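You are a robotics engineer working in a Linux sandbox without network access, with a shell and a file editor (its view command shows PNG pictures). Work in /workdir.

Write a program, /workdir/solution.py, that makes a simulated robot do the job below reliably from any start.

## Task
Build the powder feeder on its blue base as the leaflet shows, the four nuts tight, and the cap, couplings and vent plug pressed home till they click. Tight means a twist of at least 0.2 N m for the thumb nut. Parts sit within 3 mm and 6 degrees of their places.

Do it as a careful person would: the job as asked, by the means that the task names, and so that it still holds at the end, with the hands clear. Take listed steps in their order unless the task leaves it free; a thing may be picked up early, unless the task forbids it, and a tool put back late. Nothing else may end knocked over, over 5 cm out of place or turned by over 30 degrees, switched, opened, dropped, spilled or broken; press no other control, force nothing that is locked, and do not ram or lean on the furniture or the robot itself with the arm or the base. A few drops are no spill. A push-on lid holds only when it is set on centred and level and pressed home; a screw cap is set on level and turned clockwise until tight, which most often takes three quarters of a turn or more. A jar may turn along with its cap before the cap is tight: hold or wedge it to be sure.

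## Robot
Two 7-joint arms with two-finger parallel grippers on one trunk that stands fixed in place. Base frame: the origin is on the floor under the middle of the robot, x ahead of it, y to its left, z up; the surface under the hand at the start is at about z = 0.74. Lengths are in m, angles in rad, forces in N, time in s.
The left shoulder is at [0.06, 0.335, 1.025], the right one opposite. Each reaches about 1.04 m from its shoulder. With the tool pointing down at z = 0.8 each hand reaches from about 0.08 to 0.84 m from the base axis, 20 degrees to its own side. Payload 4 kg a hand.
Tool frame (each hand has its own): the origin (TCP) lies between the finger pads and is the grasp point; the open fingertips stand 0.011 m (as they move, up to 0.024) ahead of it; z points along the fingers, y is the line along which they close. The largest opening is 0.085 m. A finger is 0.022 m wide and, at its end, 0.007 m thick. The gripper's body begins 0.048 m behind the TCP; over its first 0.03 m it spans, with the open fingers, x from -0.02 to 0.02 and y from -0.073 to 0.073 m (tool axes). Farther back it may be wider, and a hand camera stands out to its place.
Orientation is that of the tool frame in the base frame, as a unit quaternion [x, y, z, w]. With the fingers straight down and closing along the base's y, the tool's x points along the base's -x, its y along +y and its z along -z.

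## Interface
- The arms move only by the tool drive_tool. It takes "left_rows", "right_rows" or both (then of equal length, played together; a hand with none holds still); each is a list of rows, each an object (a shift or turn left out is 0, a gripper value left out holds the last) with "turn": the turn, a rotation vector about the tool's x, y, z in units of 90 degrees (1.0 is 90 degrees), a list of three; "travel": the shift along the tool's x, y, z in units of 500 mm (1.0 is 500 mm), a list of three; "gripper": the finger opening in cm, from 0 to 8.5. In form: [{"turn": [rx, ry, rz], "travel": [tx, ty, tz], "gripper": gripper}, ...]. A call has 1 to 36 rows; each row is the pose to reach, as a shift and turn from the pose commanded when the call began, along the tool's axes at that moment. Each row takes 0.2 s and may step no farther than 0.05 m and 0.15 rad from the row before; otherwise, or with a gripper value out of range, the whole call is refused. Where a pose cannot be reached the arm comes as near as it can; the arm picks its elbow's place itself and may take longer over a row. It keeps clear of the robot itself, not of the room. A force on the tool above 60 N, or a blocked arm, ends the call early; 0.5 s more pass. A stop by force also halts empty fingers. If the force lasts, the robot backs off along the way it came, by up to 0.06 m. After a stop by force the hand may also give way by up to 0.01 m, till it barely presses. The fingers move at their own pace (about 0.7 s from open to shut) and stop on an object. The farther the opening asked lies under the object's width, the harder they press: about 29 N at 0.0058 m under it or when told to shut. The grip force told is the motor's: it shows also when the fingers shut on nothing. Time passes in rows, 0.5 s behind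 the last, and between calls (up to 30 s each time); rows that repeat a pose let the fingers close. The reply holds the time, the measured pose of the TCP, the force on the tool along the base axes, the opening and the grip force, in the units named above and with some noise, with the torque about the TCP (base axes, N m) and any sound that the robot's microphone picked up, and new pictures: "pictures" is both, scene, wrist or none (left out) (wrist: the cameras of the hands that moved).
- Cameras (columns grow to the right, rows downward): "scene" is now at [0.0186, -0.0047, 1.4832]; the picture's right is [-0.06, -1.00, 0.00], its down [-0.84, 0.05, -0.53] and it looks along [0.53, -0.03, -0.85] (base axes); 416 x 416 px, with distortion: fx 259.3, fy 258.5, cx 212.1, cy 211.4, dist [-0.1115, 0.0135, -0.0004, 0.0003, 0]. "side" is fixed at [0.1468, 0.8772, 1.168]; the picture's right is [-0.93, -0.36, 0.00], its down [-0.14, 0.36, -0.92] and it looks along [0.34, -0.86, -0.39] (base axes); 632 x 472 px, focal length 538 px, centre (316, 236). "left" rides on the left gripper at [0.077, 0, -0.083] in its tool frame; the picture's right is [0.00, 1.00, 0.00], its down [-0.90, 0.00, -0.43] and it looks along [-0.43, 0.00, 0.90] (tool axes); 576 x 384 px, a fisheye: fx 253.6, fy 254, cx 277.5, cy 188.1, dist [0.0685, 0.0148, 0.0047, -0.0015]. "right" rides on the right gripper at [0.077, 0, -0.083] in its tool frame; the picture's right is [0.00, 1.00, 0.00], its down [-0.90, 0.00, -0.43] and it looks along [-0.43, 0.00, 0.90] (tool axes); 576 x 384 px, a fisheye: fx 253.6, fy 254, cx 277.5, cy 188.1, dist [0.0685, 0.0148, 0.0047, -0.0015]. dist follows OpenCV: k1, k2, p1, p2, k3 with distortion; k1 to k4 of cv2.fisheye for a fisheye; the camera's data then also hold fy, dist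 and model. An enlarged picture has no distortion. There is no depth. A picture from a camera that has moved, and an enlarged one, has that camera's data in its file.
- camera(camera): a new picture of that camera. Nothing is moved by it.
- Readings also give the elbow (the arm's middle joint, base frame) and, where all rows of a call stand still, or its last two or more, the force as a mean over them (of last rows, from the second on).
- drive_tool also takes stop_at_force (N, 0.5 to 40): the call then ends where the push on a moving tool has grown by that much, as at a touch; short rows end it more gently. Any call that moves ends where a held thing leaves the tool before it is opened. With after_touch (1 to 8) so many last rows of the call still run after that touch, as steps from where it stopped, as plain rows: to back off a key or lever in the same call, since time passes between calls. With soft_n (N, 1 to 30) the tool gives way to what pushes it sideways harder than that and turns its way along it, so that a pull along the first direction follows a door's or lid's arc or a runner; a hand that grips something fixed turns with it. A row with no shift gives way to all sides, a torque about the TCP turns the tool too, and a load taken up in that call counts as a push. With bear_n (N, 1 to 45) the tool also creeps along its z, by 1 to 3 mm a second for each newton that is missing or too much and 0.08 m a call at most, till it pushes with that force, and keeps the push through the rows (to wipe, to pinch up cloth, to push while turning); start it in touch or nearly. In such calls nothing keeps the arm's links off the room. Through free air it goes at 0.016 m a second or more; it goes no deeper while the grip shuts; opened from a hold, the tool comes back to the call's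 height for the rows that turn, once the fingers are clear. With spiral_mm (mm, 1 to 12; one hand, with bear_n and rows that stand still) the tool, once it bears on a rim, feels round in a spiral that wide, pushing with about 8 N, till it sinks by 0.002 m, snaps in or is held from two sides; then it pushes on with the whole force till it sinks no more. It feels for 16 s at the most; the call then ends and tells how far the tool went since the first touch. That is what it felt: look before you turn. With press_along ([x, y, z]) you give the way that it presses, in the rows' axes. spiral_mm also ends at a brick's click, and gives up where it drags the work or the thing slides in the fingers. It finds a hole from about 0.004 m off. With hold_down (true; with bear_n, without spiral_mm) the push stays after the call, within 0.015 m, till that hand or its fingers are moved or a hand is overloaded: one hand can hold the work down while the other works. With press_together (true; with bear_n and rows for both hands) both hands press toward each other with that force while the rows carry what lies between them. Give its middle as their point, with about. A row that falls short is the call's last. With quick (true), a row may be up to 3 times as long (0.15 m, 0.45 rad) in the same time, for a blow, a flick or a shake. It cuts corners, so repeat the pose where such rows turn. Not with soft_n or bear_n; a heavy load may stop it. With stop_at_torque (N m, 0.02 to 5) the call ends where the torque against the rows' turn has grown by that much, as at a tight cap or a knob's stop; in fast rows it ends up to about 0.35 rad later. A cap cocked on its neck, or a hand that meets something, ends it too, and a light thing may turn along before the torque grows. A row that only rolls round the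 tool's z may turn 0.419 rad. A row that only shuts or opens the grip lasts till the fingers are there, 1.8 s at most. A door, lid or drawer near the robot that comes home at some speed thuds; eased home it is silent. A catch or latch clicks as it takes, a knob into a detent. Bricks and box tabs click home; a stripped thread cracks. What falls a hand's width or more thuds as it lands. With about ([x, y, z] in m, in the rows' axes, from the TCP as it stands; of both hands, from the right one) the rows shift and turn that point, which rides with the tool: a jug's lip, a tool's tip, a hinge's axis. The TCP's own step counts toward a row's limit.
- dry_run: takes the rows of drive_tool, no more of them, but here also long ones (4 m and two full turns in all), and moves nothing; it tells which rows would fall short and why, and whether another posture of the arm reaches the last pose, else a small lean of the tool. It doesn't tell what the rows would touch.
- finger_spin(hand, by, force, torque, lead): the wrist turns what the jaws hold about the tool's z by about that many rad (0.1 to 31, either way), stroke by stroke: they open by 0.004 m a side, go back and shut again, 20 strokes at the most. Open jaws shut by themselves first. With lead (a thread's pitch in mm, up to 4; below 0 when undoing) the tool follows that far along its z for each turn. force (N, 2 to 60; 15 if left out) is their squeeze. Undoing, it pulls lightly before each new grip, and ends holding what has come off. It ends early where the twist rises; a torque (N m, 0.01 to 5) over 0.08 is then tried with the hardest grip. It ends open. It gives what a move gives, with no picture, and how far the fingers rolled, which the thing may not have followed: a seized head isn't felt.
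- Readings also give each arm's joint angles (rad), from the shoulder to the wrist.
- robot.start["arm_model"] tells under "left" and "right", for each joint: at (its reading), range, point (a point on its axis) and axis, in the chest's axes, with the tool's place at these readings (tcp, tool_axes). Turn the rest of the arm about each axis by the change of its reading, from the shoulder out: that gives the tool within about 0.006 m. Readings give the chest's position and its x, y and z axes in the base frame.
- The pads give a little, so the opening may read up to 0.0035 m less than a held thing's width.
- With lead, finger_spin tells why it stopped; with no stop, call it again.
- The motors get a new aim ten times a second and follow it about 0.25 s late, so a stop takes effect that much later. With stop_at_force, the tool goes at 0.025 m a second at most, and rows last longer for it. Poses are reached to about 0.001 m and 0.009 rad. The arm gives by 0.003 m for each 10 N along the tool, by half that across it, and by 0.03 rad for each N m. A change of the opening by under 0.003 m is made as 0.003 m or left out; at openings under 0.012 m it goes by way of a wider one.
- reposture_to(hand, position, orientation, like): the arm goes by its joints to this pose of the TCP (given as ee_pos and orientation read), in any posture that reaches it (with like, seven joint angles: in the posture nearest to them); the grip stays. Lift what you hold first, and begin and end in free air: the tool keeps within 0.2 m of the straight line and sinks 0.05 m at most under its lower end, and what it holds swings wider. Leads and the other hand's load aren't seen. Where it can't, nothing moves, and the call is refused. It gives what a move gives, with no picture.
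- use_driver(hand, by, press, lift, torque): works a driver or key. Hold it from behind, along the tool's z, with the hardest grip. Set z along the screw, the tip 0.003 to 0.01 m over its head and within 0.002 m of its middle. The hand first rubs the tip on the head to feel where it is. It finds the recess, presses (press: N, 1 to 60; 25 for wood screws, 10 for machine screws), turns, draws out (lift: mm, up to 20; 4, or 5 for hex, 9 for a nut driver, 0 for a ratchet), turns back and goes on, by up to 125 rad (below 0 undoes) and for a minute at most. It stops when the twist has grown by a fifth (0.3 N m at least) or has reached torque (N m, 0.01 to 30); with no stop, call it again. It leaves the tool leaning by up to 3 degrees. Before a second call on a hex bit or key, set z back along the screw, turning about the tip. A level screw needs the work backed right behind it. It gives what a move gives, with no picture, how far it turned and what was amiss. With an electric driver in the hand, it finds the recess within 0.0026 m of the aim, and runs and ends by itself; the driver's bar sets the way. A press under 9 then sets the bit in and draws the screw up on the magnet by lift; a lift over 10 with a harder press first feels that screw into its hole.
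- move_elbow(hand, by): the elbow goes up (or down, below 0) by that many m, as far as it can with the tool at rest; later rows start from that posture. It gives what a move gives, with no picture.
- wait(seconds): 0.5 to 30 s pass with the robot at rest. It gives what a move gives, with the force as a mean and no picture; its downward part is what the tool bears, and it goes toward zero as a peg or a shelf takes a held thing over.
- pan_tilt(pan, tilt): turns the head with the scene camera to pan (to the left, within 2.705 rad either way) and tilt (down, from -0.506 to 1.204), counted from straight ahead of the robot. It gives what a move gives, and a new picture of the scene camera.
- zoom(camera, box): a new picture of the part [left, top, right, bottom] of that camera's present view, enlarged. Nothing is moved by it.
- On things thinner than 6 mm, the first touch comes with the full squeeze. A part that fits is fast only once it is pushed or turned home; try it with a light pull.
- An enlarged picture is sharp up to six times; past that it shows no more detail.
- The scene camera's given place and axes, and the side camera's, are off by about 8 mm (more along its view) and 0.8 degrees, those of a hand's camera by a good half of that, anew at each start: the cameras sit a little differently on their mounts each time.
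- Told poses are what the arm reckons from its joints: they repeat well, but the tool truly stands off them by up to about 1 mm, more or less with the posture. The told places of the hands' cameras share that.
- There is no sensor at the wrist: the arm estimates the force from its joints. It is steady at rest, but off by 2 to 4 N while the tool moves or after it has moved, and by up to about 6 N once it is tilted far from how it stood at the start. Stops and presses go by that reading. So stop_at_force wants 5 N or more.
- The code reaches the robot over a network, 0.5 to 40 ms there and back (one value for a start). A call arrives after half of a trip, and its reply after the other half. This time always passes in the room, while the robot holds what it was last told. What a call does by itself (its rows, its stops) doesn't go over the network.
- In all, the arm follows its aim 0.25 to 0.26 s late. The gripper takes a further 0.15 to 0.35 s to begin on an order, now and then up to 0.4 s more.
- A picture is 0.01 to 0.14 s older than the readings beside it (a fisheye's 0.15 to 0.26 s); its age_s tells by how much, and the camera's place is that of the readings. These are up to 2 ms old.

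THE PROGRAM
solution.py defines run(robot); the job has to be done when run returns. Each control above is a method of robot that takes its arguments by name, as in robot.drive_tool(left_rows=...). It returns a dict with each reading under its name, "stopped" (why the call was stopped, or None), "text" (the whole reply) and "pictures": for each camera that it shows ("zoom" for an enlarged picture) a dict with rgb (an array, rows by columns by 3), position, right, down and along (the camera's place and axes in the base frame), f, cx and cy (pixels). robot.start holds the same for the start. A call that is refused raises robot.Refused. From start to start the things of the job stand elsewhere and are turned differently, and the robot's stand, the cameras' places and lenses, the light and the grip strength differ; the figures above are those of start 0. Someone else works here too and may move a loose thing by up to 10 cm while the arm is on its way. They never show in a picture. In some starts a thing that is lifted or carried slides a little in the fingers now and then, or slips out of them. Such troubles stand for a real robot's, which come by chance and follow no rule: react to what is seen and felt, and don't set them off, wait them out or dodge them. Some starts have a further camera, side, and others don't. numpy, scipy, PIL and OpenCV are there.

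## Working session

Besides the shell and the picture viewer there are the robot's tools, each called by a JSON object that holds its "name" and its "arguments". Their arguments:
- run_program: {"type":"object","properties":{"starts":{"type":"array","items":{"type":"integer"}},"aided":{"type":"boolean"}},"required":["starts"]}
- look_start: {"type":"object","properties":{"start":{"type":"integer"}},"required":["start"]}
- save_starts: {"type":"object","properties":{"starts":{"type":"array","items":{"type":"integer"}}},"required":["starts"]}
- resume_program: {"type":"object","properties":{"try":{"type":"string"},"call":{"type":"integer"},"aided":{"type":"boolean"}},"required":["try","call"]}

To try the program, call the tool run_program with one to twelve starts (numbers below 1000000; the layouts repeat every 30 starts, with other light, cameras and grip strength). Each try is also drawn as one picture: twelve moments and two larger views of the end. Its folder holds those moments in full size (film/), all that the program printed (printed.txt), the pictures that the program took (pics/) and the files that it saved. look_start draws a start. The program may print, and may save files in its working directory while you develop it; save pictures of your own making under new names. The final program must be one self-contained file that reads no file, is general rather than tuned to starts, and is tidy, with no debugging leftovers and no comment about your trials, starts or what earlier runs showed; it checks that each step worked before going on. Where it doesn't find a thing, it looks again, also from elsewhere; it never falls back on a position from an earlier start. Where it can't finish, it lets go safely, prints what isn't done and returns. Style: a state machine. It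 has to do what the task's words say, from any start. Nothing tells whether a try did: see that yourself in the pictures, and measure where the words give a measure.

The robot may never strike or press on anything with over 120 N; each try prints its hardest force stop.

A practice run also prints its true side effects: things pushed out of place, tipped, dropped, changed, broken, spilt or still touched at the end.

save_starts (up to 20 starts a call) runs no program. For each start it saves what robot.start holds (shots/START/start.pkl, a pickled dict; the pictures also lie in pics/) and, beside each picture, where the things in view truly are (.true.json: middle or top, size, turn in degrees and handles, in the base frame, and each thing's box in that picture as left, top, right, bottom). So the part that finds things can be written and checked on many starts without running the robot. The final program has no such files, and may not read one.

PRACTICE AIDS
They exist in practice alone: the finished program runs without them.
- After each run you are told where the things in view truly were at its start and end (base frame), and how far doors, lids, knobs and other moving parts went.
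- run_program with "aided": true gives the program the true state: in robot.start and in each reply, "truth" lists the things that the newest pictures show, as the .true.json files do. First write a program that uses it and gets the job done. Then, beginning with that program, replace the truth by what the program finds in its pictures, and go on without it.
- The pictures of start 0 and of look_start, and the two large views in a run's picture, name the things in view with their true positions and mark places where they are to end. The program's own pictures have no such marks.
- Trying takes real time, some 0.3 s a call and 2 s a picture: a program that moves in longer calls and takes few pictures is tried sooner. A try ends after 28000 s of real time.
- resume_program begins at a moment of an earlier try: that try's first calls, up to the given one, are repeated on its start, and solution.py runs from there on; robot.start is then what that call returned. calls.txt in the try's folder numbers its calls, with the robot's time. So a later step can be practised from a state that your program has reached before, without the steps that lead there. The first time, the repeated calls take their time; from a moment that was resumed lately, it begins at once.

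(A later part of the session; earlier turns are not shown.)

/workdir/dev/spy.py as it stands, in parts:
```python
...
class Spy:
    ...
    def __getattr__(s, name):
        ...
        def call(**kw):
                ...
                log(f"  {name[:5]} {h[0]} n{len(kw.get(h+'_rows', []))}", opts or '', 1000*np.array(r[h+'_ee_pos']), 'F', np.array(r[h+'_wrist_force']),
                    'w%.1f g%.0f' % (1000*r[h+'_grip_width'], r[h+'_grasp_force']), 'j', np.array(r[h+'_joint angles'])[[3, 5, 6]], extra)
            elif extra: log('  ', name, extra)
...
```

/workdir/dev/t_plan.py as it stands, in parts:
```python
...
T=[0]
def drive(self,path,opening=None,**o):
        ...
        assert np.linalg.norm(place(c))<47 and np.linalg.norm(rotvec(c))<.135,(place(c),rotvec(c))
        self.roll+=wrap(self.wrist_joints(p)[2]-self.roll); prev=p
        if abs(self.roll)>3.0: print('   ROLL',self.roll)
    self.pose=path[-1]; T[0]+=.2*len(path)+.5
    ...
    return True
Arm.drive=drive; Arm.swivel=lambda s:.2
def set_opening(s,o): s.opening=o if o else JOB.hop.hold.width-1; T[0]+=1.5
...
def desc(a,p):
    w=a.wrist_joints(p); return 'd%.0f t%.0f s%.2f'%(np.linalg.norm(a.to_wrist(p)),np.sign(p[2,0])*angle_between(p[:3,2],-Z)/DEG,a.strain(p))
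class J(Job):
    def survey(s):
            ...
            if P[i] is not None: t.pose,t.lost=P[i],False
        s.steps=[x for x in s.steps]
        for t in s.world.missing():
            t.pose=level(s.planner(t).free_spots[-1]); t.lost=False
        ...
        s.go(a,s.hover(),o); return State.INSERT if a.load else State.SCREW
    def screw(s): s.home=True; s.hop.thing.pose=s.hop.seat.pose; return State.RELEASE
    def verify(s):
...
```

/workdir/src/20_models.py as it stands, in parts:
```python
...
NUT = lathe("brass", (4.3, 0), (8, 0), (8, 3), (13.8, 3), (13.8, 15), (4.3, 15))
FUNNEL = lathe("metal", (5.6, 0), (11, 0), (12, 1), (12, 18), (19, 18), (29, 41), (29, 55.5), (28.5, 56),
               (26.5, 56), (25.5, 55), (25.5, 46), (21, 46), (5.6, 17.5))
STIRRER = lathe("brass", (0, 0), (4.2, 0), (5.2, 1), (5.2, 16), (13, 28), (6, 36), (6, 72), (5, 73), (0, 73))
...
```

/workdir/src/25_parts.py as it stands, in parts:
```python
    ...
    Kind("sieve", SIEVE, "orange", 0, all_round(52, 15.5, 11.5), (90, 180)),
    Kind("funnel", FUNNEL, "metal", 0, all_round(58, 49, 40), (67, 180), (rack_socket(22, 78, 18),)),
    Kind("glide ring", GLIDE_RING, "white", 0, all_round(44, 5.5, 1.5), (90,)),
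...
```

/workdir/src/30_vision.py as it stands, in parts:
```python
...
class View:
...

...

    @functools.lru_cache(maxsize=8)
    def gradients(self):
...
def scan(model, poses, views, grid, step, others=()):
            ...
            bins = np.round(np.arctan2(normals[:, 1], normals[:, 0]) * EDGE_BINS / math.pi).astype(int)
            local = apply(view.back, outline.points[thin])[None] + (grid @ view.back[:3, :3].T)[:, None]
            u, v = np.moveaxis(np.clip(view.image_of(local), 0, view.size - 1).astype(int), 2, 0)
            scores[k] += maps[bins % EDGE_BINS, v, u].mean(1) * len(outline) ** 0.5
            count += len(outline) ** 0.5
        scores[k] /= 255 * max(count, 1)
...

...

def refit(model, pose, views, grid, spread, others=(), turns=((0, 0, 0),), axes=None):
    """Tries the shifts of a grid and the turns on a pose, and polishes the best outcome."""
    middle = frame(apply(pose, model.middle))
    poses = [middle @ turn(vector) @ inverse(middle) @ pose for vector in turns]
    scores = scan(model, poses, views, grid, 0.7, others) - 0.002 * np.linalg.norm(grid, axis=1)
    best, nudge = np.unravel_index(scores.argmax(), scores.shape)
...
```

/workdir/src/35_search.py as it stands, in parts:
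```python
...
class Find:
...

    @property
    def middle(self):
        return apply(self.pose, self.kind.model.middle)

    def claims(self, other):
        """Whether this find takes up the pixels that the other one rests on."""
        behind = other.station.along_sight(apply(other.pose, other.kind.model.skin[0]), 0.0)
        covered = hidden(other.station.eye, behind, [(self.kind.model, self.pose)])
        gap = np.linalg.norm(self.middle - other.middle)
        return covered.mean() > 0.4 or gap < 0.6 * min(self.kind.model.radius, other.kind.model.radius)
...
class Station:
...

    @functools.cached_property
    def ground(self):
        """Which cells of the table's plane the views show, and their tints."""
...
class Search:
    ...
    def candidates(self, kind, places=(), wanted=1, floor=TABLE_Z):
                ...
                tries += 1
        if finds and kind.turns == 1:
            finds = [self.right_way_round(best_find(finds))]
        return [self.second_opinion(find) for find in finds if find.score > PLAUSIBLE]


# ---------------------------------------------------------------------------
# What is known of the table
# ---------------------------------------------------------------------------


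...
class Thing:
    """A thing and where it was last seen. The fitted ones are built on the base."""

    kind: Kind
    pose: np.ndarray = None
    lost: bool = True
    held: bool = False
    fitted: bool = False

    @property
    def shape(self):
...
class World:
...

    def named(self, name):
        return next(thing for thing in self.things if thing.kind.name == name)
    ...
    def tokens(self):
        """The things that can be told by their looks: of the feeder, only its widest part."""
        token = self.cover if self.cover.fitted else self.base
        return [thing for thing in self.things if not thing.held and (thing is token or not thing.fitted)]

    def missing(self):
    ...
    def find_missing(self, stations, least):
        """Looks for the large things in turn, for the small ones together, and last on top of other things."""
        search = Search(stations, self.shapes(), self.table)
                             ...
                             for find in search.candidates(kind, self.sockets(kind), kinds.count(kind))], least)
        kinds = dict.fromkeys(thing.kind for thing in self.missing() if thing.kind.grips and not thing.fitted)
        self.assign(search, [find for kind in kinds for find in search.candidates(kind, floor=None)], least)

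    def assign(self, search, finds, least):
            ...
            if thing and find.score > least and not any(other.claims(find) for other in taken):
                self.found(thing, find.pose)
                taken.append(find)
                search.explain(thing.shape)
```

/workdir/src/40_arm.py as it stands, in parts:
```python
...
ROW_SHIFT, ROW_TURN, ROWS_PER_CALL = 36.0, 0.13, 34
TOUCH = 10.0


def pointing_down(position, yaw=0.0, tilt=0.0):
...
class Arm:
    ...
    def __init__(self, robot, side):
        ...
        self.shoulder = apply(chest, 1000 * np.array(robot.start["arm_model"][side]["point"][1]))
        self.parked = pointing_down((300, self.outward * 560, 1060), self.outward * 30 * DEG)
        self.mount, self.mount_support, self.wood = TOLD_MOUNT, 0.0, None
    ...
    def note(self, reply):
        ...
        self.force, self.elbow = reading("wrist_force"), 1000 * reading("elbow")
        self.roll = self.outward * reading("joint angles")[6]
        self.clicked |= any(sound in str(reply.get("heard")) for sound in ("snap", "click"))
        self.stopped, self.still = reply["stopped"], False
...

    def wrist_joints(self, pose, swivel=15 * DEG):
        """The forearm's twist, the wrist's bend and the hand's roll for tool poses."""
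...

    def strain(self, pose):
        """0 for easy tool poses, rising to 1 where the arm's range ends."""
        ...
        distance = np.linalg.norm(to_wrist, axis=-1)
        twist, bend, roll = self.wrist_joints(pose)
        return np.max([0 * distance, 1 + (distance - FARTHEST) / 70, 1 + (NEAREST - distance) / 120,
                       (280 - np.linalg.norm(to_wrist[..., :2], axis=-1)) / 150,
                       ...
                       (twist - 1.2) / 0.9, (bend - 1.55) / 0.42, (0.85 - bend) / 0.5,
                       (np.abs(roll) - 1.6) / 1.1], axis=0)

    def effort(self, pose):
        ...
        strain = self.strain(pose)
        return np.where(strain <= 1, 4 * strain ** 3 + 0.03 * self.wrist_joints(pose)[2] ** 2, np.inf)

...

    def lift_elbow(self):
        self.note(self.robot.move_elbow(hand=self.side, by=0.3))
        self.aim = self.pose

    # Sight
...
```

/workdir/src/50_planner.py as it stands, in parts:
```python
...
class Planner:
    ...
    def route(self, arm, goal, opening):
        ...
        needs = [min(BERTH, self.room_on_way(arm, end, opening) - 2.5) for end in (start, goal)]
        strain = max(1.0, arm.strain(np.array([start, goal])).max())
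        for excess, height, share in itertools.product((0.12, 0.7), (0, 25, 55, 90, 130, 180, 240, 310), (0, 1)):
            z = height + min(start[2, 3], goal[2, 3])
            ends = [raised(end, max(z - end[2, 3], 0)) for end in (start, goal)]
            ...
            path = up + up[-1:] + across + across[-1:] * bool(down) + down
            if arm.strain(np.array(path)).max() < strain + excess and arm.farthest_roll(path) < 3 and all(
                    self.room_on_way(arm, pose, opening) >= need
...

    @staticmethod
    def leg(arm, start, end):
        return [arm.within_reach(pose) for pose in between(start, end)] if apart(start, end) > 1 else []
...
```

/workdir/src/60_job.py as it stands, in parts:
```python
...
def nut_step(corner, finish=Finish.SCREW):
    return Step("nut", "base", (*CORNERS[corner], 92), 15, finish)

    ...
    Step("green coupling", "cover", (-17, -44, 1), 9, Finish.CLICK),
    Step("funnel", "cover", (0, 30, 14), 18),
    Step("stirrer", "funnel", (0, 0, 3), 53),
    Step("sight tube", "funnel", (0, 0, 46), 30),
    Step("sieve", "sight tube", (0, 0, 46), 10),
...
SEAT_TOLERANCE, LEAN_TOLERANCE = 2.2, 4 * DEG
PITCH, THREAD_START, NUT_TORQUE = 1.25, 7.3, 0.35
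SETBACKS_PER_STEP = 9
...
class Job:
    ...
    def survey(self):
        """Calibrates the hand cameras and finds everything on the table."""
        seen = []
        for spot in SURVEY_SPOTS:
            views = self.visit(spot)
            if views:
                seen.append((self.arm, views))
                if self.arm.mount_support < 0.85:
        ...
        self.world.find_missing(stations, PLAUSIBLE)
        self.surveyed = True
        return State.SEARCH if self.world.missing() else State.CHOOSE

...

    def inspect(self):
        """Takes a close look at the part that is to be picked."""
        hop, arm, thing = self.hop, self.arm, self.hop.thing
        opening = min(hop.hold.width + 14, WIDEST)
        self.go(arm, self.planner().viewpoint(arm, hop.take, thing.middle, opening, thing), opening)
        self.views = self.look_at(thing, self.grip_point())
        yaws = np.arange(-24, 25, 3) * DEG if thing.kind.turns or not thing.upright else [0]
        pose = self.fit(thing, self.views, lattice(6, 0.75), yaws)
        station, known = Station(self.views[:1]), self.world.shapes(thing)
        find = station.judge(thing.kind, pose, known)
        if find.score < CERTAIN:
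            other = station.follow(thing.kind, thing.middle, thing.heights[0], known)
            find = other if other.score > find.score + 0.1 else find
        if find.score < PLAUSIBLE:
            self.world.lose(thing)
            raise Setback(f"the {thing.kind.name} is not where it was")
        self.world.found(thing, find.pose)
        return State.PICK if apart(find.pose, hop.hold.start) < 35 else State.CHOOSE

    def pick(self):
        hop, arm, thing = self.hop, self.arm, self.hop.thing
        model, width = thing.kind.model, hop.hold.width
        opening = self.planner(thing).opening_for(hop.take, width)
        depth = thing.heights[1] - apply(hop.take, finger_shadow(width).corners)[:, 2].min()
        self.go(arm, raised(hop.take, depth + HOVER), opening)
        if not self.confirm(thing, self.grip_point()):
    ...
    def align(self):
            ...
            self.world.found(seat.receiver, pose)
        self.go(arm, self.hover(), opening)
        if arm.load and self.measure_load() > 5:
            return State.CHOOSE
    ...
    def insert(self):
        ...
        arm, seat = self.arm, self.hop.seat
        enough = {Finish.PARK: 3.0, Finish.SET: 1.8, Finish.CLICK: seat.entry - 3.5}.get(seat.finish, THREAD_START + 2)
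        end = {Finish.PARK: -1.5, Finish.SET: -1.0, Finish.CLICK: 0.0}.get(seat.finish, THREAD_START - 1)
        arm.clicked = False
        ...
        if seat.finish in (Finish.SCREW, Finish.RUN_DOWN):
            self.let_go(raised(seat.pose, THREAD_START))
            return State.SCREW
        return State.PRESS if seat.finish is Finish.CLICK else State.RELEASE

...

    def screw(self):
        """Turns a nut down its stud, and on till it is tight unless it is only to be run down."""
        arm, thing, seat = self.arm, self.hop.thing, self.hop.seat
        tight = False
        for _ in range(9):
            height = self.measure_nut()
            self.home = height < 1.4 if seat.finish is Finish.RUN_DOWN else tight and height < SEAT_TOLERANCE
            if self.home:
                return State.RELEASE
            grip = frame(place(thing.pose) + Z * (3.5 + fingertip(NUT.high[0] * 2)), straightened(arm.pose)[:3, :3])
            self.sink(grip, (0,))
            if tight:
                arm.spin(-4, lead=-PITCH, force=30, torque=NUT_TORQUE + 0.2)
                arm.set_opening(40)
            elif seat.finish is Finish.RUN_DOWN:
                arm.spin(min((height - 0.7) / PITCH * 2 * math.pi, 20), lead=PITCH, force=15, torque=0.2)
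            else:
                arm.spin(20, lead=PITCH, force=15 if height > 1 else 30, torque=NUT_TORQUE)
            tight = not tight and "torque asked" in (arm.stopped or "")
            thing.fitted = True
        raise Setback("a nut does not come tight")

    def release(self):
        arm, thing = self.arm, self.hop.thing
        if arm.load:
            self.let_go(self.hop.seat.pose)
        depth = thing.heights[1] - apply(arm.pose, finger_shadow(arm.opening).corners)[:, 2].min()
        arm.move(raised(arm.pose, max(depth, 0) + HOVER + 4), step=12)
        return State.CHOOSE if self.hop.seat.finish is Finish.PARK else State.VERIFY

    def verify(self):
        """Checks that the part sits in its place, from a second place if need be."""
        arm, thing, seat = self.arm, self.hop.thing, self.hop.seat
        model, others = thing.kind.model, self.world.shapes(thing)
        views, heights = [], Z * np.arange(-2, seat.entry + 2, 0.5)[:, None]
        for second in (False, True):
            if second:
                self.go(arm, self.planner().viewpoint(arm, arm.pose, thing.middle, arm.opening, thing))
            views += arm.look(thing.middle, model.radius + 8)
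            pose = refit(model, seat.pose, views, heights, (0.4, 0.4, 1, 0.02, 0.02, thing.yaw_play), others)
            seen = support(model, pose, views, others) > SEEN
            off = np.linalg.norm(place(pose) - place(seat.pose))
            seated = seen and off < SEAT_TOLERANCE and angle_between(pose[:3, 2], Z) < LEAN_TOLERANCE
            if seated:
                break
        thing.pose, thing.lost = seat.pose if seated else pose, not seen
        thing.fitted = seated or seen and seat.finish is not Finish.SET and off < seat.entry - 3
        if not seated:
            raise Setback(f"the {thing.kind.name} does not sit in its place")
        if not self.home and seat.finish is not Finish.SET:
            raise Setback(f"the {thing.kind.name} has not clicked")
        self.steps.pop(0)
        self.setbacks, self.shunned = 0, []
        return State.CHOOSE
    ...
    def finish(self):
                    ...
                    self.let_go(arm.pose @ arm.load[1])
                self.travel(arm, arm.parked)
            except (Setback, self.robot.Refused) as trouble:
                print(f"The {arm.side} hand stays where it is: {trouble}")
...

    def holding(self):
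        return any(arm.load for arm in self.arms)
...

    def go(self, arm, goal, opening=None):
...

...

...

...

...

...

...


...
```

```bash
cd /workdir && cp -r src /tmp/src_before_fixes && python - <<'E'
import re
def sub(path, old, new, count=1):
    t=open(path).read()
    assert old in t, (path, old)
    open(path,'w').write(t.replace(old,new,count))
# --- models
sub('src/20_models.py','''FUNNEL = lathe("metal", (5.6, 0), (11, 0), (12, 1), (12, 18), (19, 18), (29, 41), (29, 55.5), (28.5, 56),
               (26.5, 56), (25.5, 55), (25.5, 46), (21, 46), (5.6, 17.5))''','''FUNNEL = lathe("metal", (5.6, 0), (11, 0), (12, 1), (12, 19), (19, 19), (19, 23), (29, 42), (29, 56),
               (26.4, 56), (25.4, 55), (25.4, 46), (20.9, 46), (5.6, 17.5))''')
sub('src/25_parts.py','rack_socket(22, 78, 18)','rack_socket(22, 78, 19)')
# --- vision: memory, pivot
sub('src/30_vision.py','''            local = apply(view.back, outline.points[thin])[None] + (grid @ view.back[:3, :3].T)[:, None]
            u, v = np.moveaxis(np.clip(view.image_of(local), 0, view.size - 1).astype(int), 2, 0)
            scores[k] += maps[bins % EDGE_BINS, v, u].mean(1) * len(outline) ** 0.5
''','''            points, shifts = apply(view.back, outline.points[thin]), grid @ view.back[:3, :3].T
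            for first in range(0, len(grid), 500):
                pixels = view.image_of(points + shifts[first:first + 500, None])
                u, v = np.moveaxis(np.clip(pixels, 0, view.size - 1).astype(int), 2, 0)
                scores[k, first:first + 500] += maps[bins % EDGE_BINS, v, u].mean(1) * len(outline) ** 0.5
''')
sub('src/30_vision.py','''def refit(model, pose, views, grid, spread, others=(), turns=((0, 0, 0),), axes=None):
    """Tries the shifts of a grid and the turns on a pose, and polishes the best outcome."""
    middle = frame(apply(pose, model.middle))
    poses = [middle @ turn(vector) @ inverse(middle) @ pose for vector in turns]
''','''def refit(model, pose, views, grid, spread, others=(), turns=((0, 0, 0),), axes=None, pivot=None):
    """Tries the shifts of a grid and the turns about a pivot on a pose, and polishes the best outcome."""
    pivot = frame(apply(pose, model.middle) if pivot is None else pivot)
    poses = [pivot @ turn(vector) @ inverse(pivot) @ pose for vector in turns]
''')
# --- search: stacks
sub('src/35_search.py','''        if finds and kind.turns == 1:
            finds = [self.right_way_round(best_find(finds))]
        return [self.second_opinion(find) for find in finds if find.score > PLAUSIBLE]
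''','''        if finds and kind.turns == 1:
            finds = [self.right_way_round(best_find(finds))]
        return [self.second_opinion(find) for find in finds if find.score > PLAUSIBLE and self.is_new(find)]

    def is_new(self, find):
        """Whether a find is more than a second sight of a known thing."""
        return all(np.linalg.norm(apply(pose, model.middle) - find.middle) > 1.4 * model.radius
                   for model, pose in self.known if model is find.kind.model)
''')
sub('src/35_search.py','''    """A thing and where it was last seen. The fitted ones are built on the base."""

    kind: Kind
    pose: np.ndarray = None
''','''    """A thing, where it was last seen and from where. The fitted ones are built on the base."""

    kind: Kind
    pose: np.ndarray = None
    eye: np.ndarray = None
''')
sub('src/35_search.py','''    @property
    def upright(self):
        return self.pose[2, 2] > 0.9
''','''    @property
    def sight(self):
        """The shift that takes it 1 mm higher on the line along which it was seen."""
        return (self.eye - self.middle) / (self.eye - self.middle)[2]

    @property
    def upright(self):
        return self.pose[2, 2] > 0.9
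''')
sub('src/35_search.py','''    def named(self, name):''','''    @property
    def feeder(self):
        """The widest part of the feeder, by which the whole is told."""
        return self.cover if self.cover.fitted else self.base

    def named(self, name):''')
sub('src/35_search.py','''        """The things that can be told by their looks: of the feeder, only its widest part."""
        token = self.cover if self.cover.fitted else self.base
        return [thing for thing in self.things if not thing.held and (thing is token or not thing.fitted)]
''','''        """The things that can be told by their looks."""
        return [thing for thing in self.things if not thing.held and (thing is self.feeder or not thing.fitted)]
''')
sub('src/35_search.py','''        """Looks for the large things in turn, for the small ones together, and last on top of other things."""''',
'''        """Looks for the large things in turn, for the small ones together, and last for those in a pile."""''')
sub('src/35_search.py','''        kinds = dict.fromkeys(thing.kind for thing in self.missing() if thing.kind.grips and not thing.fitted)
        self.assign(search, [find for kind in kinds for find in search.candidates(kind, floor=None)], least)
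''','''        for top in self.things:
            if top.loose and not top.upright:
                self.find_beneath(top, search, least)
        kinds = dict.fromkeys(thing.kind for thing in self.missing() if thing.kind.grips and not thing.fitted)
        self.assign(search, [find for kind in kinds for find in search.candidates(kind, floor=None)], least)

    def find_beneath(self, top, search, least):
        """Tries whether a lying thing rests on a missing flat one, and so is higher than it seemed."""
        for kind in dict.fromkeys(thing.kind for thing in self.missing() if thing.kind.flat):
            lifted = replace(top, pose=frame((TABLE_Z + kind.model.high[2] - top.heights[0]) * top.sight) @ top.pose)
            under, known = level((*lifted.middle[:2], TABLE_Z)), [*self.shapes(top), lifted.shape]
            finds = [station.best_of(kind, [under], known, 0.8 * kind.model.radius)
                     for station in search.stations if station.views_of(place(under))]
            if any(find.score > least and search.is_new(find) for find in finds):
                top.pose = lifted.pose
                return self.assign(search, [best_find(finds)], least)
''')
sub('src/35_search.py','''                self.found(thing, find.pose)
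                taken.append(find)
''','''                self.found(thing, find.pose)
                thing.eye = find.station.eye
                taken.append(find)
''')
sub('src/25_parts.py','''    @functools.cached_property
    def rests(self):''','''    @property
    def flat(self):
        """Whether it is low and small enough to hide under another part."""
        return self.model.high[2] < 21 and self.model.radius < 35

    @functools.cached_property
    def rests(self):''')
E
cat > /tmp/t3.py <<'E'
exec(open('/workdir/dev/t_detect.py').read().split('for s in map')[0])
import resource
_fb=World.find_beneath; _bo=Station.best_of
def fb(self,top,search,least):
    def bo(st,kind,poses,known,reach,keep=1):
        f=_bo(st,kind,poses,known,reach,keep); print('     under',top.kind.name,kind.name,'%.2f'%f.score,f.middle,'shown %.2f'%st.share_shown(kind.model,f.pose,known)); return f
    Station.best_of=bo; _fb(self,top,search,least); Station.best_of=_bo
World.find_beneath=fb
for run,s in ((15,3),(15,8),(16,11),(16,10),(16,13),(16,14)):
    V=load_survey(s,run); S=stations_of(V); W=World(); W.extent=table_extent(S); W.leaflet=find_leaflet(S)
    W.things+= [Thing(KINDS['nut'])] if s in (10,13,14) else []
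    print('==',s); W.find_missing(S,PLAUSIBLE)
    print([t.kind.name for t in W.missing()], [(t.kind.name,t.middle,round(t.score,2)) for t in W.things if not t.lost and (t.heights[0]>745 or t.kind.name=='nut')], resource.getrusage(0).ru_maxrss/1024)
E
python /tmp/t3.py
```

```text
== 3
[] [('nut', array([ 514.33, -472.12,  747.5 ]), 0.82), ('nut', array([ 526.04, -216.56,  747.5 ]), 0.8), ('nut', array([ 747.54, -112.88,  747.5 ]), 0.8), ('nut', array([ 395.23, -277.52,  747.5 ]), 0.47), ('vent plug', array([ 395.09, -280.55,  758.87]), 0.68)] 284.515625
== 8
[] [('yellow coupling', array([ 541.73, -319.53,  762.97]), 0.63), ('nut', array([453.57,  14.16, 747.5 ]), 0.82), ('nut', array([ 421.43, -122.38,  747.5 ]), 0.77), ('nut', array([ 425.59, -178.77,  747.5 ]), 0.77), ('nut', array([ 542.04, -325.91,  747.5 ]), 0.62)] 309.2734375
== 11
[] [('yellow coupling', array([ 378.92, -340.91,  762.97]), 0.67), ('nut', array([335.38, -66.13, 747.5 ]), 0.83), ('nut', array([ 303.84, -384.87,  747.5 ]), 0.79), ('nut', array([ 307.95, -174.74,  747.5 ]), 0.77), ('nut', array([ 374.35, -329.29,  747.5 ]), 0.55)] 314.8984375
== 10
     under green coupling nut 0.04 [ 449.93 -394.14  747.5 ] shown 0.50
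     under green coupling nut 0.18 [ 452.51 -401.13  747.5 ] shown 0.60
     under yellow coupling nut 0.00 [ 718.8  -202.88  747.5 ] shown 0.24
     under yellow coupling nut 0.26 [ 721.69 -210.96  747.5 ] shown 0.66
     under vent plug nut 0.05 [ 442.28 -122.13  747.5 ] shown 0.53
     under vent plug nut 0.00 [ 442.05 -127.82  747.5 ] shown 0.28
[] [('nut', array([528.1 , -82.42, 747.5 ]), 0.83), ('nut', array([ 451.93, -365.61,  747.5 ]), 0.82), ('nut', array([ 504.92, -167.29,  747.5 ]), 0.76), ('nut', array([ 576.48, -427.66,  747.5 ]), 0.69), ('nut', array([ 417.89, -198.57,  825.97]), 0.39)] 320.7734375
== 13
     under green coupling nut 0.12 [ 434.94 -148.48  747.5 ] shown 0.58
     under green coupling nut 0.03 [ 435.33 -141.03  747.5 ] shown 0.47
     under yellow coupling nut 0.17 [ 304.95 -296.54  747.5 ] shown 0.64
     under yellow coupling nut 0.02 [ 301.47 -296.6   747.5 ] shown 0.46
     under vent plug nut 0.11 [ 484.82 -206.24  747.5 ] shown 0.63
     under vent plug nut 0.05 [ 488.31 -206.1   747.5 ] shown 0.42
['nut'] [('nut', array([ 482.15, -365.14,  747.5 ]), 0.8), ('nut', array([ 390.47, -401.49,  747.5 ]), 0.75), ('nut', array([372.6 , -81.02, 747.5 ]), 0.7), ('nut', array([ 312.42, -127.8 ,  747.5 ]), 0.52)] 323.6796875
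== 14
     under green coupling nut 0.02 [545.54 -62.39 747.5 ] shown 0.44
     under green coupling nut 0.08 [543.34 -64.68 747.5 ] shown 0.53
     under yellow coupling nut 0.18 [ 752.45 -347.73  747.5 ] shown 0.50
     under yellow coupling nut 0.03 [ 758.23 -334.41  747.5 ] shown 0.47
     under vent plug nut 0.03 [ 498.61 -147.68  747.5 ] shown 0.51
[] [('nut', array([ 503.59, -334.15,  747.5 ]), 0.81), ('nut', array([465.95, -49.83, 747.5 ]), 0.8), ('nut', array([ 676.48, -374.84,  747.5 ]), 0.8), ('nut', array([ 496.87, -239.43,  747.5 ]), 0.8), ('nut', array([ 640.19, -328.49,  789.67]), 0.52)] 323.6796875
```

```bash
cd /workdir && cat >> /tmp/t4.py <<'E'
print('cpu',time.process_time(), View.gradients.cache_info(), View.edge_maps.cache_info())
import tracemalloc
V=load_survey(13,16); S=stations_of(V); W=World(); W.extent=table_extent(S); W.leaflet=find_leaflet(S)
tracemalloc.start(); W.find_missing(S,PLAUSIBLE); print([x/1e6 for x in tracemalloc.get_traced_memory()])
for st in tracemalloc.take_snapshot().statistics('lineno')[:6]: print(st)
E
python /tmp/t4.py | tail -9
```

```text
find cur 279 peak 282
cpu 48.283256783 CacheInfo(hits=3056, misses=131, maxsize=8, currsize=8) CacheInfo(hits=5102, misses=207, maxsize=8, currsize=8)
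[74.644536, 107.429405]
/workdir/src/30_vision.py:122: size=30.4 MiB, count=40, average=778 KiB
/workdir/src/30_vision.py:148: size=20.3 MiB, count=17, average=1220 KiB
/workdir/src/30_vision.py:138: size=10.1 MiB, count=92, average=113 KiB
/workdir/src/30_vision.py:133: size=10.1 MiB, count=64, average=162 KiB
/workdir/src/30_vision.py:240: size=109 KiB, count=1988, average=56 B
```

```bash
cd /workdir && python - <<'E'
def sub(path, old, new, count=1):
    t=open(path).read()
    assert old in t, (path, old)
    open(path,'w').write(t.replace(old,new,count))
sub('src/30_vision.py','lru_cache(maxsize=8)','lru_cache(maxsize=6)',2)
A='src/40_arm.py'
sub(A,'''TOUCH = 10.0
''','''TOUCH = 10.0
SWIVEL, LAST_ROLL = 15 * DEG, 3.0
''')
sub(A,'pointing_down((300, self.outward * 560, 1060), self.outward * 30 * DEG)','pointing_down((420, self.outward * 600, 1030), self.outward * 30 * DEG)')
sub(A,'''        self.roll = self.outward * reading("joint angles")[6]
''','''        self.joints = reading("joint angles")
''')
t=open(A).read()
a=t.index('    def wrist_joints('); b=t.index('    def strain(')
t=t[:a]+'''    def usual_joints(self, pose):
        """The joint angles, one row for each joint, that reach tool poses with the elbow in its usual place."""
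        to_wrist = self.to_wrist(pose)
        distance = np.linalg.norm(to_wrist, axis=-1, keepdims=True)
        ahead = to_wrist / distance
        along = np.clip((UPPER_ARM ** 2 - FOREARM ** 2 + distance ** 2) / (2 * distance), 0, UPPER_ARM - 0.01)
        left = unit(np.cross(Z, ahead))
        up = math.cos(SWIVEL) * np.cross(ahead, left) + math.sin(SWIVEL) * self.outward * left
        elbow = along * ahead + np.sqrt(UPPER_ARM ** 2 - along ** 2) * up
        links = [Z, unit(elbow), unit(to_wrist - elbow), pose[..., :3, 2]]
        hinges = [Y, *(unit(np.cross(a, b)) for a, b in zip(links, links[1:])), -pose[..., :3, 1]]
        rolls = [self.outward * np.arctan2(dot(np.cross(a, b), link), dot(a, b))
                 for a, b, link in zip(hinges, hinges[1:], links)]
        bends = [np.arccos(np.clip(dot(a, b), -1, 1)) for a, b in zip(links, links[1:])]
        return np.array([-rolls[0], bends[0], rolls[1], bends[1], rolls[2], bends[2], rolls[3]])

    @property
    def twisted(self):
        """Whether the arm has drifted far from its usual posture."""
        return (abs(self.swivel() - SWIVEL) > 35 * DEG or self.joints[1] < 0
                or abs(self.joints[0] - self.usual_joints(self.pose)[0]) > 1.4)

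    def farthest_roll(self, path):
        """How far the hand's roll gets from the middle of its range on a path from here."""
        rolls = np.unwrap([self.joints[6], *self.usual_joints(np.array([self.pose, *path]))[6]])
        return np.abs(rolls[2:]).max()

'''+t[b:]
open(A,'w').write(t)
sub(A,'''        twist, bend, roll = self.wrist_joints(pose)
''','''        twist, bend, roll = np.abs(self.usual_joints(pose)[4:])
''')
sub(A,'(np.abs(roll) - 1.6) / 1.1]','(roll - 1.6) / 1.1]')
sub(A,'0.03 * self.wrist_joints(pose)[2] ** 2','0.03 * self.usual_joints(pose)[6] ** 2')
sub(A,'''    def lift_elbow(self):
        self.note(self.robot.move_elbow(hand=self.side, by=0.3))
        self.aim = self.pose
''','''    def reposture(self, pose):
        """Swings by the joints to a pose, in the usual posture. False if the robot refuses that."""
        like = np.clip(self.usual_joints(pose), -LAST_ROLL, LAST_ROLL)
        try:
            self.note(self.robot.reposture_to(hand=self.side, position=(place(pose) / 1000).tolist(), like=like.tolist(),
                                              orientation=Rotation.from_matrix(pose[:3, :3]).as_quat().tolist()))
        except self.robot.Refused:
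            return False
        self.aim = self.pose
        return True
''')
P='src/50_planner.py'
sub(P,'''        strain = max(1.0, arm.strain(np.array([start, goal])).max())
''','''        strain = max(1.0, arm.strain(np.array([start, goal])).max())
        roll = max(LAST_ROLL, arm.farthest_roll([start]) + 0.05)
''')
sub(P,'arm.farthest_roll(path) < 3 and','arm.farthest_roll(path) < roll and')
sub(P,'''    @staticmethod
    def leg(''','''    def aloft(self, arm, ends):
        """Poses over two ends, high enough for a swing by the joints, and within the arm's range."""
        line = np.linspace(place(ends[0]), place(ends[1]), 5)
        near = (np.linalg.norm((self.cloud[:, None] - line)[..., :2], axis=2) < 280).any(1)
        z = self.cloud[near, 2].max(initial=TABLE_Z + 110) + 85 + (arm.load[0].high[2] if arm.load else 0)
        found = []
        for end in ends:
            over, home = (raised(pose, max(z, end[2, 3]) - pose[2, 3]) for pose in (end, arm.parked))
            found.append(next((pose for pose in [over, *between(over, home)] if arm.strain(pose) < 0.97), home))
        return found

    @staticmethod
    def leg(''')
E
cat > /tmp/t5.py <<'E'
exec(open('/workdir/dev/devlib.py').read())
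exec(open('/workdir/dev/exp4_run.py').read().split('def run')[0])
old={}; exec(''.join(open(f).read() for f in sorted(glob.glob('/tmp/src_before_fixes/[0-9]*.py'))),old)
class F: start=pickle.load(open('/workdir/shots/0/start.pkl','rb'))
rng=np.random.default_rng(0)
for side in('left','right'):
    a=Arm(F,side); o=old['Arm'](F,side)
    P=np.array([pointing_down((rng.uniform(280,620),a.outward*rng.uniform(-150,450),rng.uniform(760,1010)),rng.uniform(-3,3),rng.uniform(-.8,.8)) for k in range(200)])
    ok=np.linalg.norm(a.to_wrist(P),axis=1)<730; P=P[ok]
    print(np.abs(a.usual_joints(P).T-np.array([ik(a,p,15*DEG) for p in P])).max(), np.abs(a.strain(P)-o.strain(P)).max(), a.usual_joints(a.pose), a.joints)
E
python /tmp/t5.py
```

```text
Traceback (most recent call last):
  File "/tmp/t5.py", line 10, in <module>
    print(np.abs(a.usual_joints(P).T-np.array([ik(a,p,15*DEG) for p in P])).max(), np.abs(a.strain(P)-o.strain(P)).max(), a.usual_joints(a.pose), a.joints)
                                               ~~^^^^^^^^^^^^
  File "<string>", line 7, in ik
ValueError: math domain error
```

```bash
cd /workdir && sed -i 's/ok=np.linalg.norm(a.to_wrist(P),axis=1)<730/ok=np.abs(np.linalg.norm(a.to_wrist(P),axis=1)-500)<230/' /tmp/t5.py && python /tmp/t5.py
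```

```text
1.0430795116533886e-11 3.042011087472929e-13 [ 0.08  0.37 -0.62  1.49  0.21  1.36  2.43] [ 0.02  0.39 -0.69  1.48  0.25  1.36  2.41]
1.677238903319278e-11 1.3131717935266352e-11 [-0.51  0.28 -0.79  1.58  0.2   1.37  2.85] [-0.8   0.62 -1.51  1.56  0.62  1.54  2.43]
```

```bash
cd /workdir && python - <<'E'
def sub(path, old, new, count=1):
    t=open(path).read()
    assert old in t, (path, old)
    open(path,'w').write(t.replace(old,new,count))
def method(path,name,new):
    import re
    t=open(path).read()
    a=t.index(f'    def {name}(')
    m=re.search(r'\n\n(    (def |# |@)|\n)',t[a:])
    b=a+m.start()+1 if m else len(t)
    open(path,'w').write(t[:a]+new+t[b:])
J='src/60_job.py'
sub(J,'Step("nut", "base", (*CORNERS[corner], 92), 15, finish)','Step("nut", "cover", (*CORNERS[corner], 10), 15, finish)')
sub(J,'(0, 30, 14), 18)','(0, 30, 13), 19)')
sub(J,'(0, 0, 3), 53)','(0, 0, 6.4), 49.6)')
sub(J,'(0, 0, 46), 30)','(0, 0, 46), 33.4)')
sub(J,'PITCH, THREAD_START, NUT_TORQUE = 1.25, 7.3, 0.35','PITCH, THREAD_START, NUT_GAP, NUT_TORQUE = 1.25, 7.2, 0.9, 0.35')
sub(J,'''        seen = []
        for spot in SURVEY_SPOTS:
''','''        seen = []
        for arm in self.arms:
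            arm.reposture(arm.parked)
        for spot in SURVEY_SPOTS:
''')
sub(J,'''        self.surveyed = True
''','''        self.surveyed, self.setbacks = True, 0
''')
method(J,'inspect','''    def inspect(self):
        """Takes a close look at the part that is to be picked."""
        hop, arm, thing = self.hop, self.arm, self.hop.thing
        opening = min(hop.hold.width + 14, WIDEST)
        self.go(arm, self.planner().viewpoint(arm, hop.take, thing.middle, opening, thing), opening)
        self.views = self.look_at(thing, self.grip_point())
        station, known = Station(self.views[:1]), self.world.shapes(thing)
        yaws = np.arange(-24, 25, 3) * DEG if thing.kind.turns or not thing.upright else [0]
        find = station.judge(thing.kind, self.fit(thing, self.views, lattice(6, 0.75), yaws), known)
        if find.score < CERTAIN:
            higher = lattice((3, 3, 24), 1, (X, Y, thing.sight))
            higher = higher[higher[:, 2] > TABLE_Z - 2 - thing.heights[0]]
            other = best_find([station.follow(thing.kind, thing.middle, thing.heights[0], known),
                               station.judge(thing.kind, self.fit(thing, self.views, higher, yaws), known)])
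            find = other if other.score > find.score + 0.1 else find
        if find.score < PLAUSIBLE:
            self.world.mirages.append((thing.kind, thing.middle))
            self.world.lose(thing)
            raise Setback(f"the {thing.kind.name} is not where it was")
        self.world.found(thing, find.pose)
        thing.eye = station.eye
        return State.PICK if apart(find.pose, hop.hold.start) < 35 else State.CHOOSE
''')
sub(J,'self.go(arm, raised(hop.take, depth + HOVER), opening)','self.travel(arm, raised(hop.take, depth + HOVER), opening)')
sub(J,'''        self.go(arm, self.hover(), opening)
        if arm.load and''','''        (self.travel if seat.receiver else self.go)(arm, self.hover(), opening)
        if arm.load and''')
sub(J,'''        enough = {Finish.PARK: 3.0, Finish.SET: 1.8, Finish.CLICK: seat.entry - 3.5}.get(seat.finish, THREAD_START + 2)
''','''        enough = {Finish.PARK: 3.0, Finish.SET: 2.6, Finish.CLICK: seat.entry - 1.3}.get(seat.finish, THREAD_START + 2)
''')
sub(J,'''            self.let_go(raised(seat.pose, THREAD_START))
''','''            self.let_go(raised(seat.pose, THREAD_START))
            self.hop.thing.thread_left = THREAD_START
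''')
method(J,'screw','''    def screw(self):
        """Turns a nut down its stud, and on till it is tight unless it is only to be run down.

        The count of turns tells how far the nut has to go, as long as the pictures bear it out.
        """
        arm, nut, run_down = self.arm, self.hop.thing, self.hop.seat.finish is Finish.RUN_DOWN
        tight = False
        for _ in range(9):
            height = self.measure_nut()
            if abs(height - nut.thread_left) > 2.3:
                nut.thread_left = height
            if nut.thread_left < (NUT_GAP + 0.2 if run_down and not tight else SEAT_TOLERANCE if tight else -math.inf):
                return State.RELEASE
            tip = Z * (3.5 + fingertip(2 * NUT.high[0]))
            self.sink(frame(place(nut.pose) + tip, straightened(arm.pose)[:3, :3]), (0,))
            if tight:
                rolled = -abs(arm.spin(-4, lead=-PITCH, force=30, torque=NUT_TORQUE + 0.2))
                arm.set_opening(40)
            else:
                wanted = (nut.thread_left - NUT_GAP) / PITCH * 2 * math.pi if run_down else 20
                rolled = arm.spin(min(wanted, 20), lead=PITCH, force=15, torque=NUT_TORQUE)
            nut.thread_left = max(nut.thread_left - rolled / (2 * math.pi) * PITCH, 0.0)
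            nut.fitted, tight = True, not tight and "torque asked" in (arm.stopped or "")
        raise Setback("a nut does not come tight")
''')
method(J,'release','''    def release(self):
        arm, thing, finish = self.arm, self.hop.thing, self.hop.seat.finish
        if arm.load:
            self.let_go(self.hop.seat.pose)
        depth = thing.heights[1] - apply(arm.pose, finger_shadow(arm.opening).corners)[:, 2].min()
        arm.move(raised(arm.pose, max(depth, 0) + HOVER + 4), step=12)
        if finish in (Finish.SCREW, Finish.RUN_DOWN):
            return self.next_step()
        return State.CHOOSE if finish is Finish.PARK else State.VERIFY
''')
method(J,'verify','''    def verify(self):
        """Checks that the part sits in its place, from a second place if need be."""
        arm, thing, seat = self.arm, self.hop.thing, self.hop.seat
        model, others = thing.kind.model, self.world.shapes(thing)
        views, grid = [], Z * np.arange(-1.8, seat.entry + 2, 0.6)[:, None]
        for second in (False, True):
            if second:
                self.travel(arm, self.planner().viewpoint(arm, arm.pose, thing.middle, arm.opening, thing))
                grid = (grid[:, None] + lattice(4.5, 0.9)).reshape(-1, 3)
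            views += arm.look(thing.middle, model.radius + 8)
            pose = refit(model, seat.pose, views, grid, (0.4, 0.4, 1, 0.02, 0.02, thing.yaw_play), others)
            seen, height = support(model, pose, views, others) > SEEN, pose[2, 3] - seat.pose[2, 3]
            seated = seen and abs(height) < SEAT_TOLERANCE and angle_between(pose[:3, 2], Z) < LEAN_TOLERANCE
            if seated:
                break
        thing.pose, thing.lost = seat.pose if seated else pose, not seen
        thing.fitted = seated or seen and seat.finish is Finish.CLICK and height < seat.entry - 1.3
        if not seated:
            raise Setback(f"the {thing.kind.name} does not sit in its place")
        if not self.home and seat.finish is Finish.CLICK:
            raise Setback(f"the {thing.kind.name} has not clicked")
        return self.next_step()
''')
sub(J,'''    def holding(self):''','''    def next_step(self):
        self.steps.pop(0)
        self.setbacks, self.shunned = 0, []
        return State.CHOOSE

    def holding(self):''')
sub(J,'''                self.travel(arm, arm.parked)
            except''','''                self.travel(arm, arm.parked)
            except''')
method(J,'go','''    def go(self, arm, goal, opening=None):
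        """Takes one hand to a pose with its arm in the usual posture, and the other hand out of the way."""
        for other in self.arms:
            if other is not arm and other.miss(other.parked) > 20:
                self.travel(other, other.parked)
        self.travel(arm, goal, opening)
        if arm.twisted:
            self.untwist(arm, goal)
            self.travel(arm, goal)
''')
method(J,'travel','''    def travel(self, arm, goal, opening=None):
        goal = arm.within_reach(goal)
        for attempt in range(3):
            if attempt == 2 or attempt and arm.twisted:
                self.untwist(arm, goal)
            self.follow_route(arm, goal, opening)
            if arm.miss(goal) < 4:
                return
        self.shunned.append((arm, goal))
        raise Setback(f"the {arm.side} arm does not reach its goal")

    def follow_route(self, arm, goal, opening=None):
        arm.drive(self.planner().route(arm, goal, max(opening or 0, arm.opening)), opening)
        self.check_load()
        if arm.stopped:
            raise Setback(f"the {arm.side} arm was stopped: {arm.stopped}")

    def untwist(self, arm, goal):
        """Rises clear of everything and swings to the usual posture over a goal."""
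        start, end = self.planner().aloft(arm, (arm.pose, goal))
        self.follow_route(arm, start)
        if arm.pose[2, 3] > start[2, 3] - 15:
            arm.reposture(end)
            self.check_load()
''')
method(J,'measure_load','''    def measure_load(self):
        """Finds the part's pose in the hand; gives how far it has slid."""
        arm, kind, hold = self.arm, self.hop.thing.kind, self.hop.hold
        model, others = kind.model, self.world.shapes()
        views = arm.look(apply(arm.pose @ hold.held, model.middle), model.radius + 10, past_load=False)
        tool, spin = views[0].tool, 0.02 * bool(kind.turns)
        axes, pivot = tool[:3, :3], apply(tool, Z * (fingertip(hold.width) - BITE))
        pose = polish(model, tool @ hold.held, views, (0.3, 0.3, 0.1, 0.002, 0.02, spin), others, axes=axes)
        fit = support(model, pose, views, others)
        grid = lattice((8, 9), 0.8, (unit(np.cross(axes[:, 1], Z)), Z)) - 7 * Z
        angles = np.arange(-20, 20.1, min(100 / model.radius, 4))[:, None] * DEG
        for axis in (axes[:, 1], pose[:3, 2])[:1 + bool(kind.turns)]:
            slid = refit(model, pose, views, grid, (1, 0.3, 1, 0.002, 0.05, spin), others, angles * axis, axes, pivot)
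            if (slid_fit := support(model, slid, views, others)) > fit + 0.12:
                pose, fit = slid, slid_fit
        if fit < SEEN + (-0.06 if kind.paint == "clear" else 0.04) and self.hop.seat.finish is not Finish.PARK:
            self.regrip = True
            raise Setback(f"the {kind.name} does not sit well in the hand")
        self.note_load(inverse(tool) @ pose)
        return apart(hold.held, self.hop.hold.held)
''')
method(J,'measure_nut','''    def measure_nut(self):
        """How high the nut stands over the cover."""
        nut, cover, seat = self.hop.thing, self.world.cover, self.hop.seat
        views, others = self.look_at(cover, place(seat.pose) + 10 * Z), self.world.shapes(cover)
        pose = refit(COVER, cover.pose, views, lattice(6, 0.75), (1, 1, 0, 0, 0, 0.03), others,
                     np.arange(-4, 4.1, 1)[:, None] * DEG * Z)
        if support(COVER, pose, views, others) < SEEN:
            raise Setback("the cover is not seen well")
        self.world.found(cover, pose)
        views, others = views[-1:], self.world.shapes(nut)
        pose = refit(NUT, seat.pose, views, Z * np.arange(-4, 17, 0.5)[:, None], (0.3, 0.3, 1, 0, 0, 0), others)
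        if support(NUT, pose, views, others) < SEEN - 0.06:
            if not nut.fitted:
                self.world.lose(nut)
            raise Setback("the nut is not seen on its stud")
        height = pose[2, 3] - seat.pose[2, 3]
        nut.pose = raised(seat.pose, height)
        return height
''')
sub('src/35_search.py','''    fitted: bool = False
''','''    fitted: bool = False
    thread_left: float = 0.0
''')
# dev
sub('dev/spy.py',"np.array(r[h+'_joint angles'])[[3, 5, 6]]","np.array(r[h+'_joint angles']).round(1)")
t=open('dev/t_plan.py').read()
t=t.replace("self.roll+=wrap(self.wrist_joints(p)[2]-self.roll); prev=p","u=self.usual_joints(p); u[6]=self.joints[6]+wrap(u[6]-self.joints[6]); self.joints=u; prev=p").replace("if abs(self.roll)>3.0: print('   ROLL',self.roll)","if abs(u[6])>3.0: print('   ROLL',u[6])").replace("w=a.wrist_joints(p); ","")
t=t.replace("Arm.drive=drive;","def repost(s,p): s.pose=p; s.joints=s.usual_joints(p); T[0]+=4; return True\nArm.reposture=repost; Arm.twisted=property(lambda s: RNG.random()<.3); RNG=np.random.default_rng(0)\nArm.drive=drive;")
t=t.replace("        s.steps=[x for x in s.steps]\n","        for a in s.arms: a.reposture(a.parked)\n").replace("s.home=True; s.hop.thing.pose=s.hop.seat.pose;","s.hop.thing.fitted=True; s.hop.thing.pose=s.hop.seat.pose;")
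open('dev/t_plan.py','w').write(t)
E
(python dev/t_plan.py q 1 2 3 4 5 6 7 8 9 10 11 12 > /tmp/p1.txt 2>&1 &) ; python dev/t_plan.py q 13 14 15 16 17 18 19 20 21 22 23 25 > /tmp/p2.txt 2>&1; sleep 20; cat /tmp/p1.txt /tmp/p2.txt | grep -v 'The feeder is built' | cut -c1-150
```

```text
Still running in the background as job /tmp/bash_jobs.1000/7009e8eae481 (pid 5536).
```

```bash
cat /tmp/p1.txt /tmp/p2.txt | grep -v 'The feeder is built' | cut -c1-150; ps aux | grep t_plan | head
```

```text
== 1
  yellow coupling r PARK         c9.9 hc2.0 w31 | d558 t0 s0.00 room 14 | d483 t0 s0.33 room 14
  vent plug       r PARK         c8.8 hc0.2 w18 | d438 t-30 s0.00 room 25 | d645 t-30 s0.23 room 20
   hops 28 cpu 116 sim 753
== 2
  yellow coupling r PARK         c8.5 hc0.0 w16 | d633 t0 s0.00 room 9 | d500 t0 s0.25 room 23
  green coupling  r PARK         c8.1 hc0.1 w16 | d380 t-25 s0.05 room 25 | d592 t-25 s0.28 room 17
   hops 28 cpu 102 sim 765
== 3
  green coupling  r PARK         c8.3 hc0.1 w16 | d693 t18 s0.45 room 12 | d655 t18 s0.07 room 25
   hops 28 cpu 100 sim 715
== 4
  black shoe      r PARK         c9.6 hc2.0 w58 | d600 t0 s0.00 room 7 | d539 t0 s0.10 room 25
  vent plug       r PARK         c7.5 hc0.0 w18 | d409 t-10 s0.28 room 25 | d568 t-10 s0.00 room 15
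   hops 31 cpu 139 sim 865
== 5
  nut             l SCREW        c4.7 hc0.0 w28 | d529 t0 s0.13 room 2 | d585 t0 s0.00 room 12
  vent plug       r PARK         c9.6 hc0.0 w18 | d591 t10 s0.14 room 4 | d532 t10 s0.13 room 25
   hops 28 cpu 115 sim 697
== 6
  yellow coupling l PARK    rack c7.1 hc0.6 w16 | d536 t-37 s0.69 room 25 | d670 t53 s0.59 room 25
   hops 26 cpu 48 sim 730
== 7
  yellow coupling r PARK         c7.9 hc0.0 w16 | d659 t10 s0.00 room 16 | d620 t10 s0.04 room 25
  green coupling  l PARK    rack c7.8 hc0.6 w16 | d458 t-37 s0.35 room 2 | d673 t53 s0.18 room 25
  vent plug       r PARK         c9.0 hc0.2 w18 | d366 t-30 s0.16 room 25 | d608 t-30 s0.13 room 11
   hops 28 cpu 121 sim 811
== 8
  vent plug       r PARK         c8.3 hc0.0 w18 | d408 t-10 s0.28 room 25 | d505 t-10 s0.00 room 18
   hops 28 cpu 80 sim 780
== 9
  vent plug       r PARK    rack c7.5 hc0.3 w18 | d414 t-25 s0.00 room 5 | d638 t65 s0.80 room 25
   hops 27 cpu 60 sim 695
== 10
  yellow coupling r PARK         c10.7 hc2.0 w31 | d690 t0 s0.42 room 11 | d529 t0 s0.13 room 14
  green coupling  r PARK         c7.7 hc0.0 w16 | d457 t-10 s0.10 room 25 | d574 t-10 s0.00 room 18
   hops 29 cpu 90 sim 798
== 13
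  yellow coupling r PARK         c9.0 hc0.2 w16 | d361 t-30 s0.20 room 25 | d498 t-30 s0.00 room 12
  green coupling  r PARK    rack c7.1 hc0.8 w16 | d352 t-45 s0.62 room 10 | d532 t45 s0.65 room 25
  vent plug       l PARK    rack c6.7 hc1.3 w18 | d628 t-37 s0.53 room 6 | d683 t53 s0.32 room 24
   hops 27 cpu 75 sim 722
== 14
  nut             l SCREW        c7.2 hc0.0 w28 | d728 t0 s0.96 room 12 | d728 t0 s0.96 room 12
  yellow coupling r PARK         c8.5 hc0.0 w16 | d648 t10 s0.00 room 25 | d672 t10 s0.16 room 16
  green coupling  l PARK    rack c6.6 hc0.2 w16 | d690 t-25 s0.41 room 25 | d681 t65 s0.55 room 25
   hops 27 cpu 78 sim 726
== 15
   hops 27 cpu 57 sim 671
== 16
  yellow coupling r PARK    rack c8.0 hc0.2 w16 | d571 t-25 s0.77 room 10 | d679 t65 s0.64 room 25
   hops 26 cpu 49 sim 687
== 17
  yellow coupling r PARK         c8.9 hc0.0 w16 | d428 t-10 s0.21 room 18 | d668 t-10 s0.15 room 25
   hops 28 cpu 62 sim 744
== 18
  green coupling  r PARK         c8.1 hc0.1 w16 | d436 t-18 s0.00 room 25 | d559 t-18 s0.00 room 21
  vent plug       r PARK         c8.2 hc0.0 w18 | d506 t10 s0.42 room 15 | d616 t10 s0.06 room 25
   hops 29 cpu 110 sim 793
== 19
  yellow coupling l PARK         c8.3 hc0.0 w16 | d649 t-10 s0.06 room 10 | d549 t-10 s0.00 room 15
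  green coupling  r PARK    rack c6.6 hc0.4 w16 | d584 t-30 s0.00 room 20 | d624 t60 s0.75 room 25
   hops 27 cpu 76 sim 747
== 20
  yellow coupling r PARK         c13.5 hc2.3 w31 | d599 t-0 s0.00 room 4 | d453 t-0 s0.45 room 25
  green coupling  l PARK    rack c6.7 hc0.2 w16 | d640 t-25 s0.69 room 25 | d673 t65 s0.50 room 25
  vent plug       r PARK         c9.5 hc2.0 w22 | d503 t-10 s0.18 room 24 | d508 t-10 s0.00 room 14
   hops 28 cpu 127 sim 749
== 21
   hops 26 cpu 42 sim 699
agent     5802  0.0  0.0   4320  2688 ?        S    02:12   0:00 grep t_plan
```

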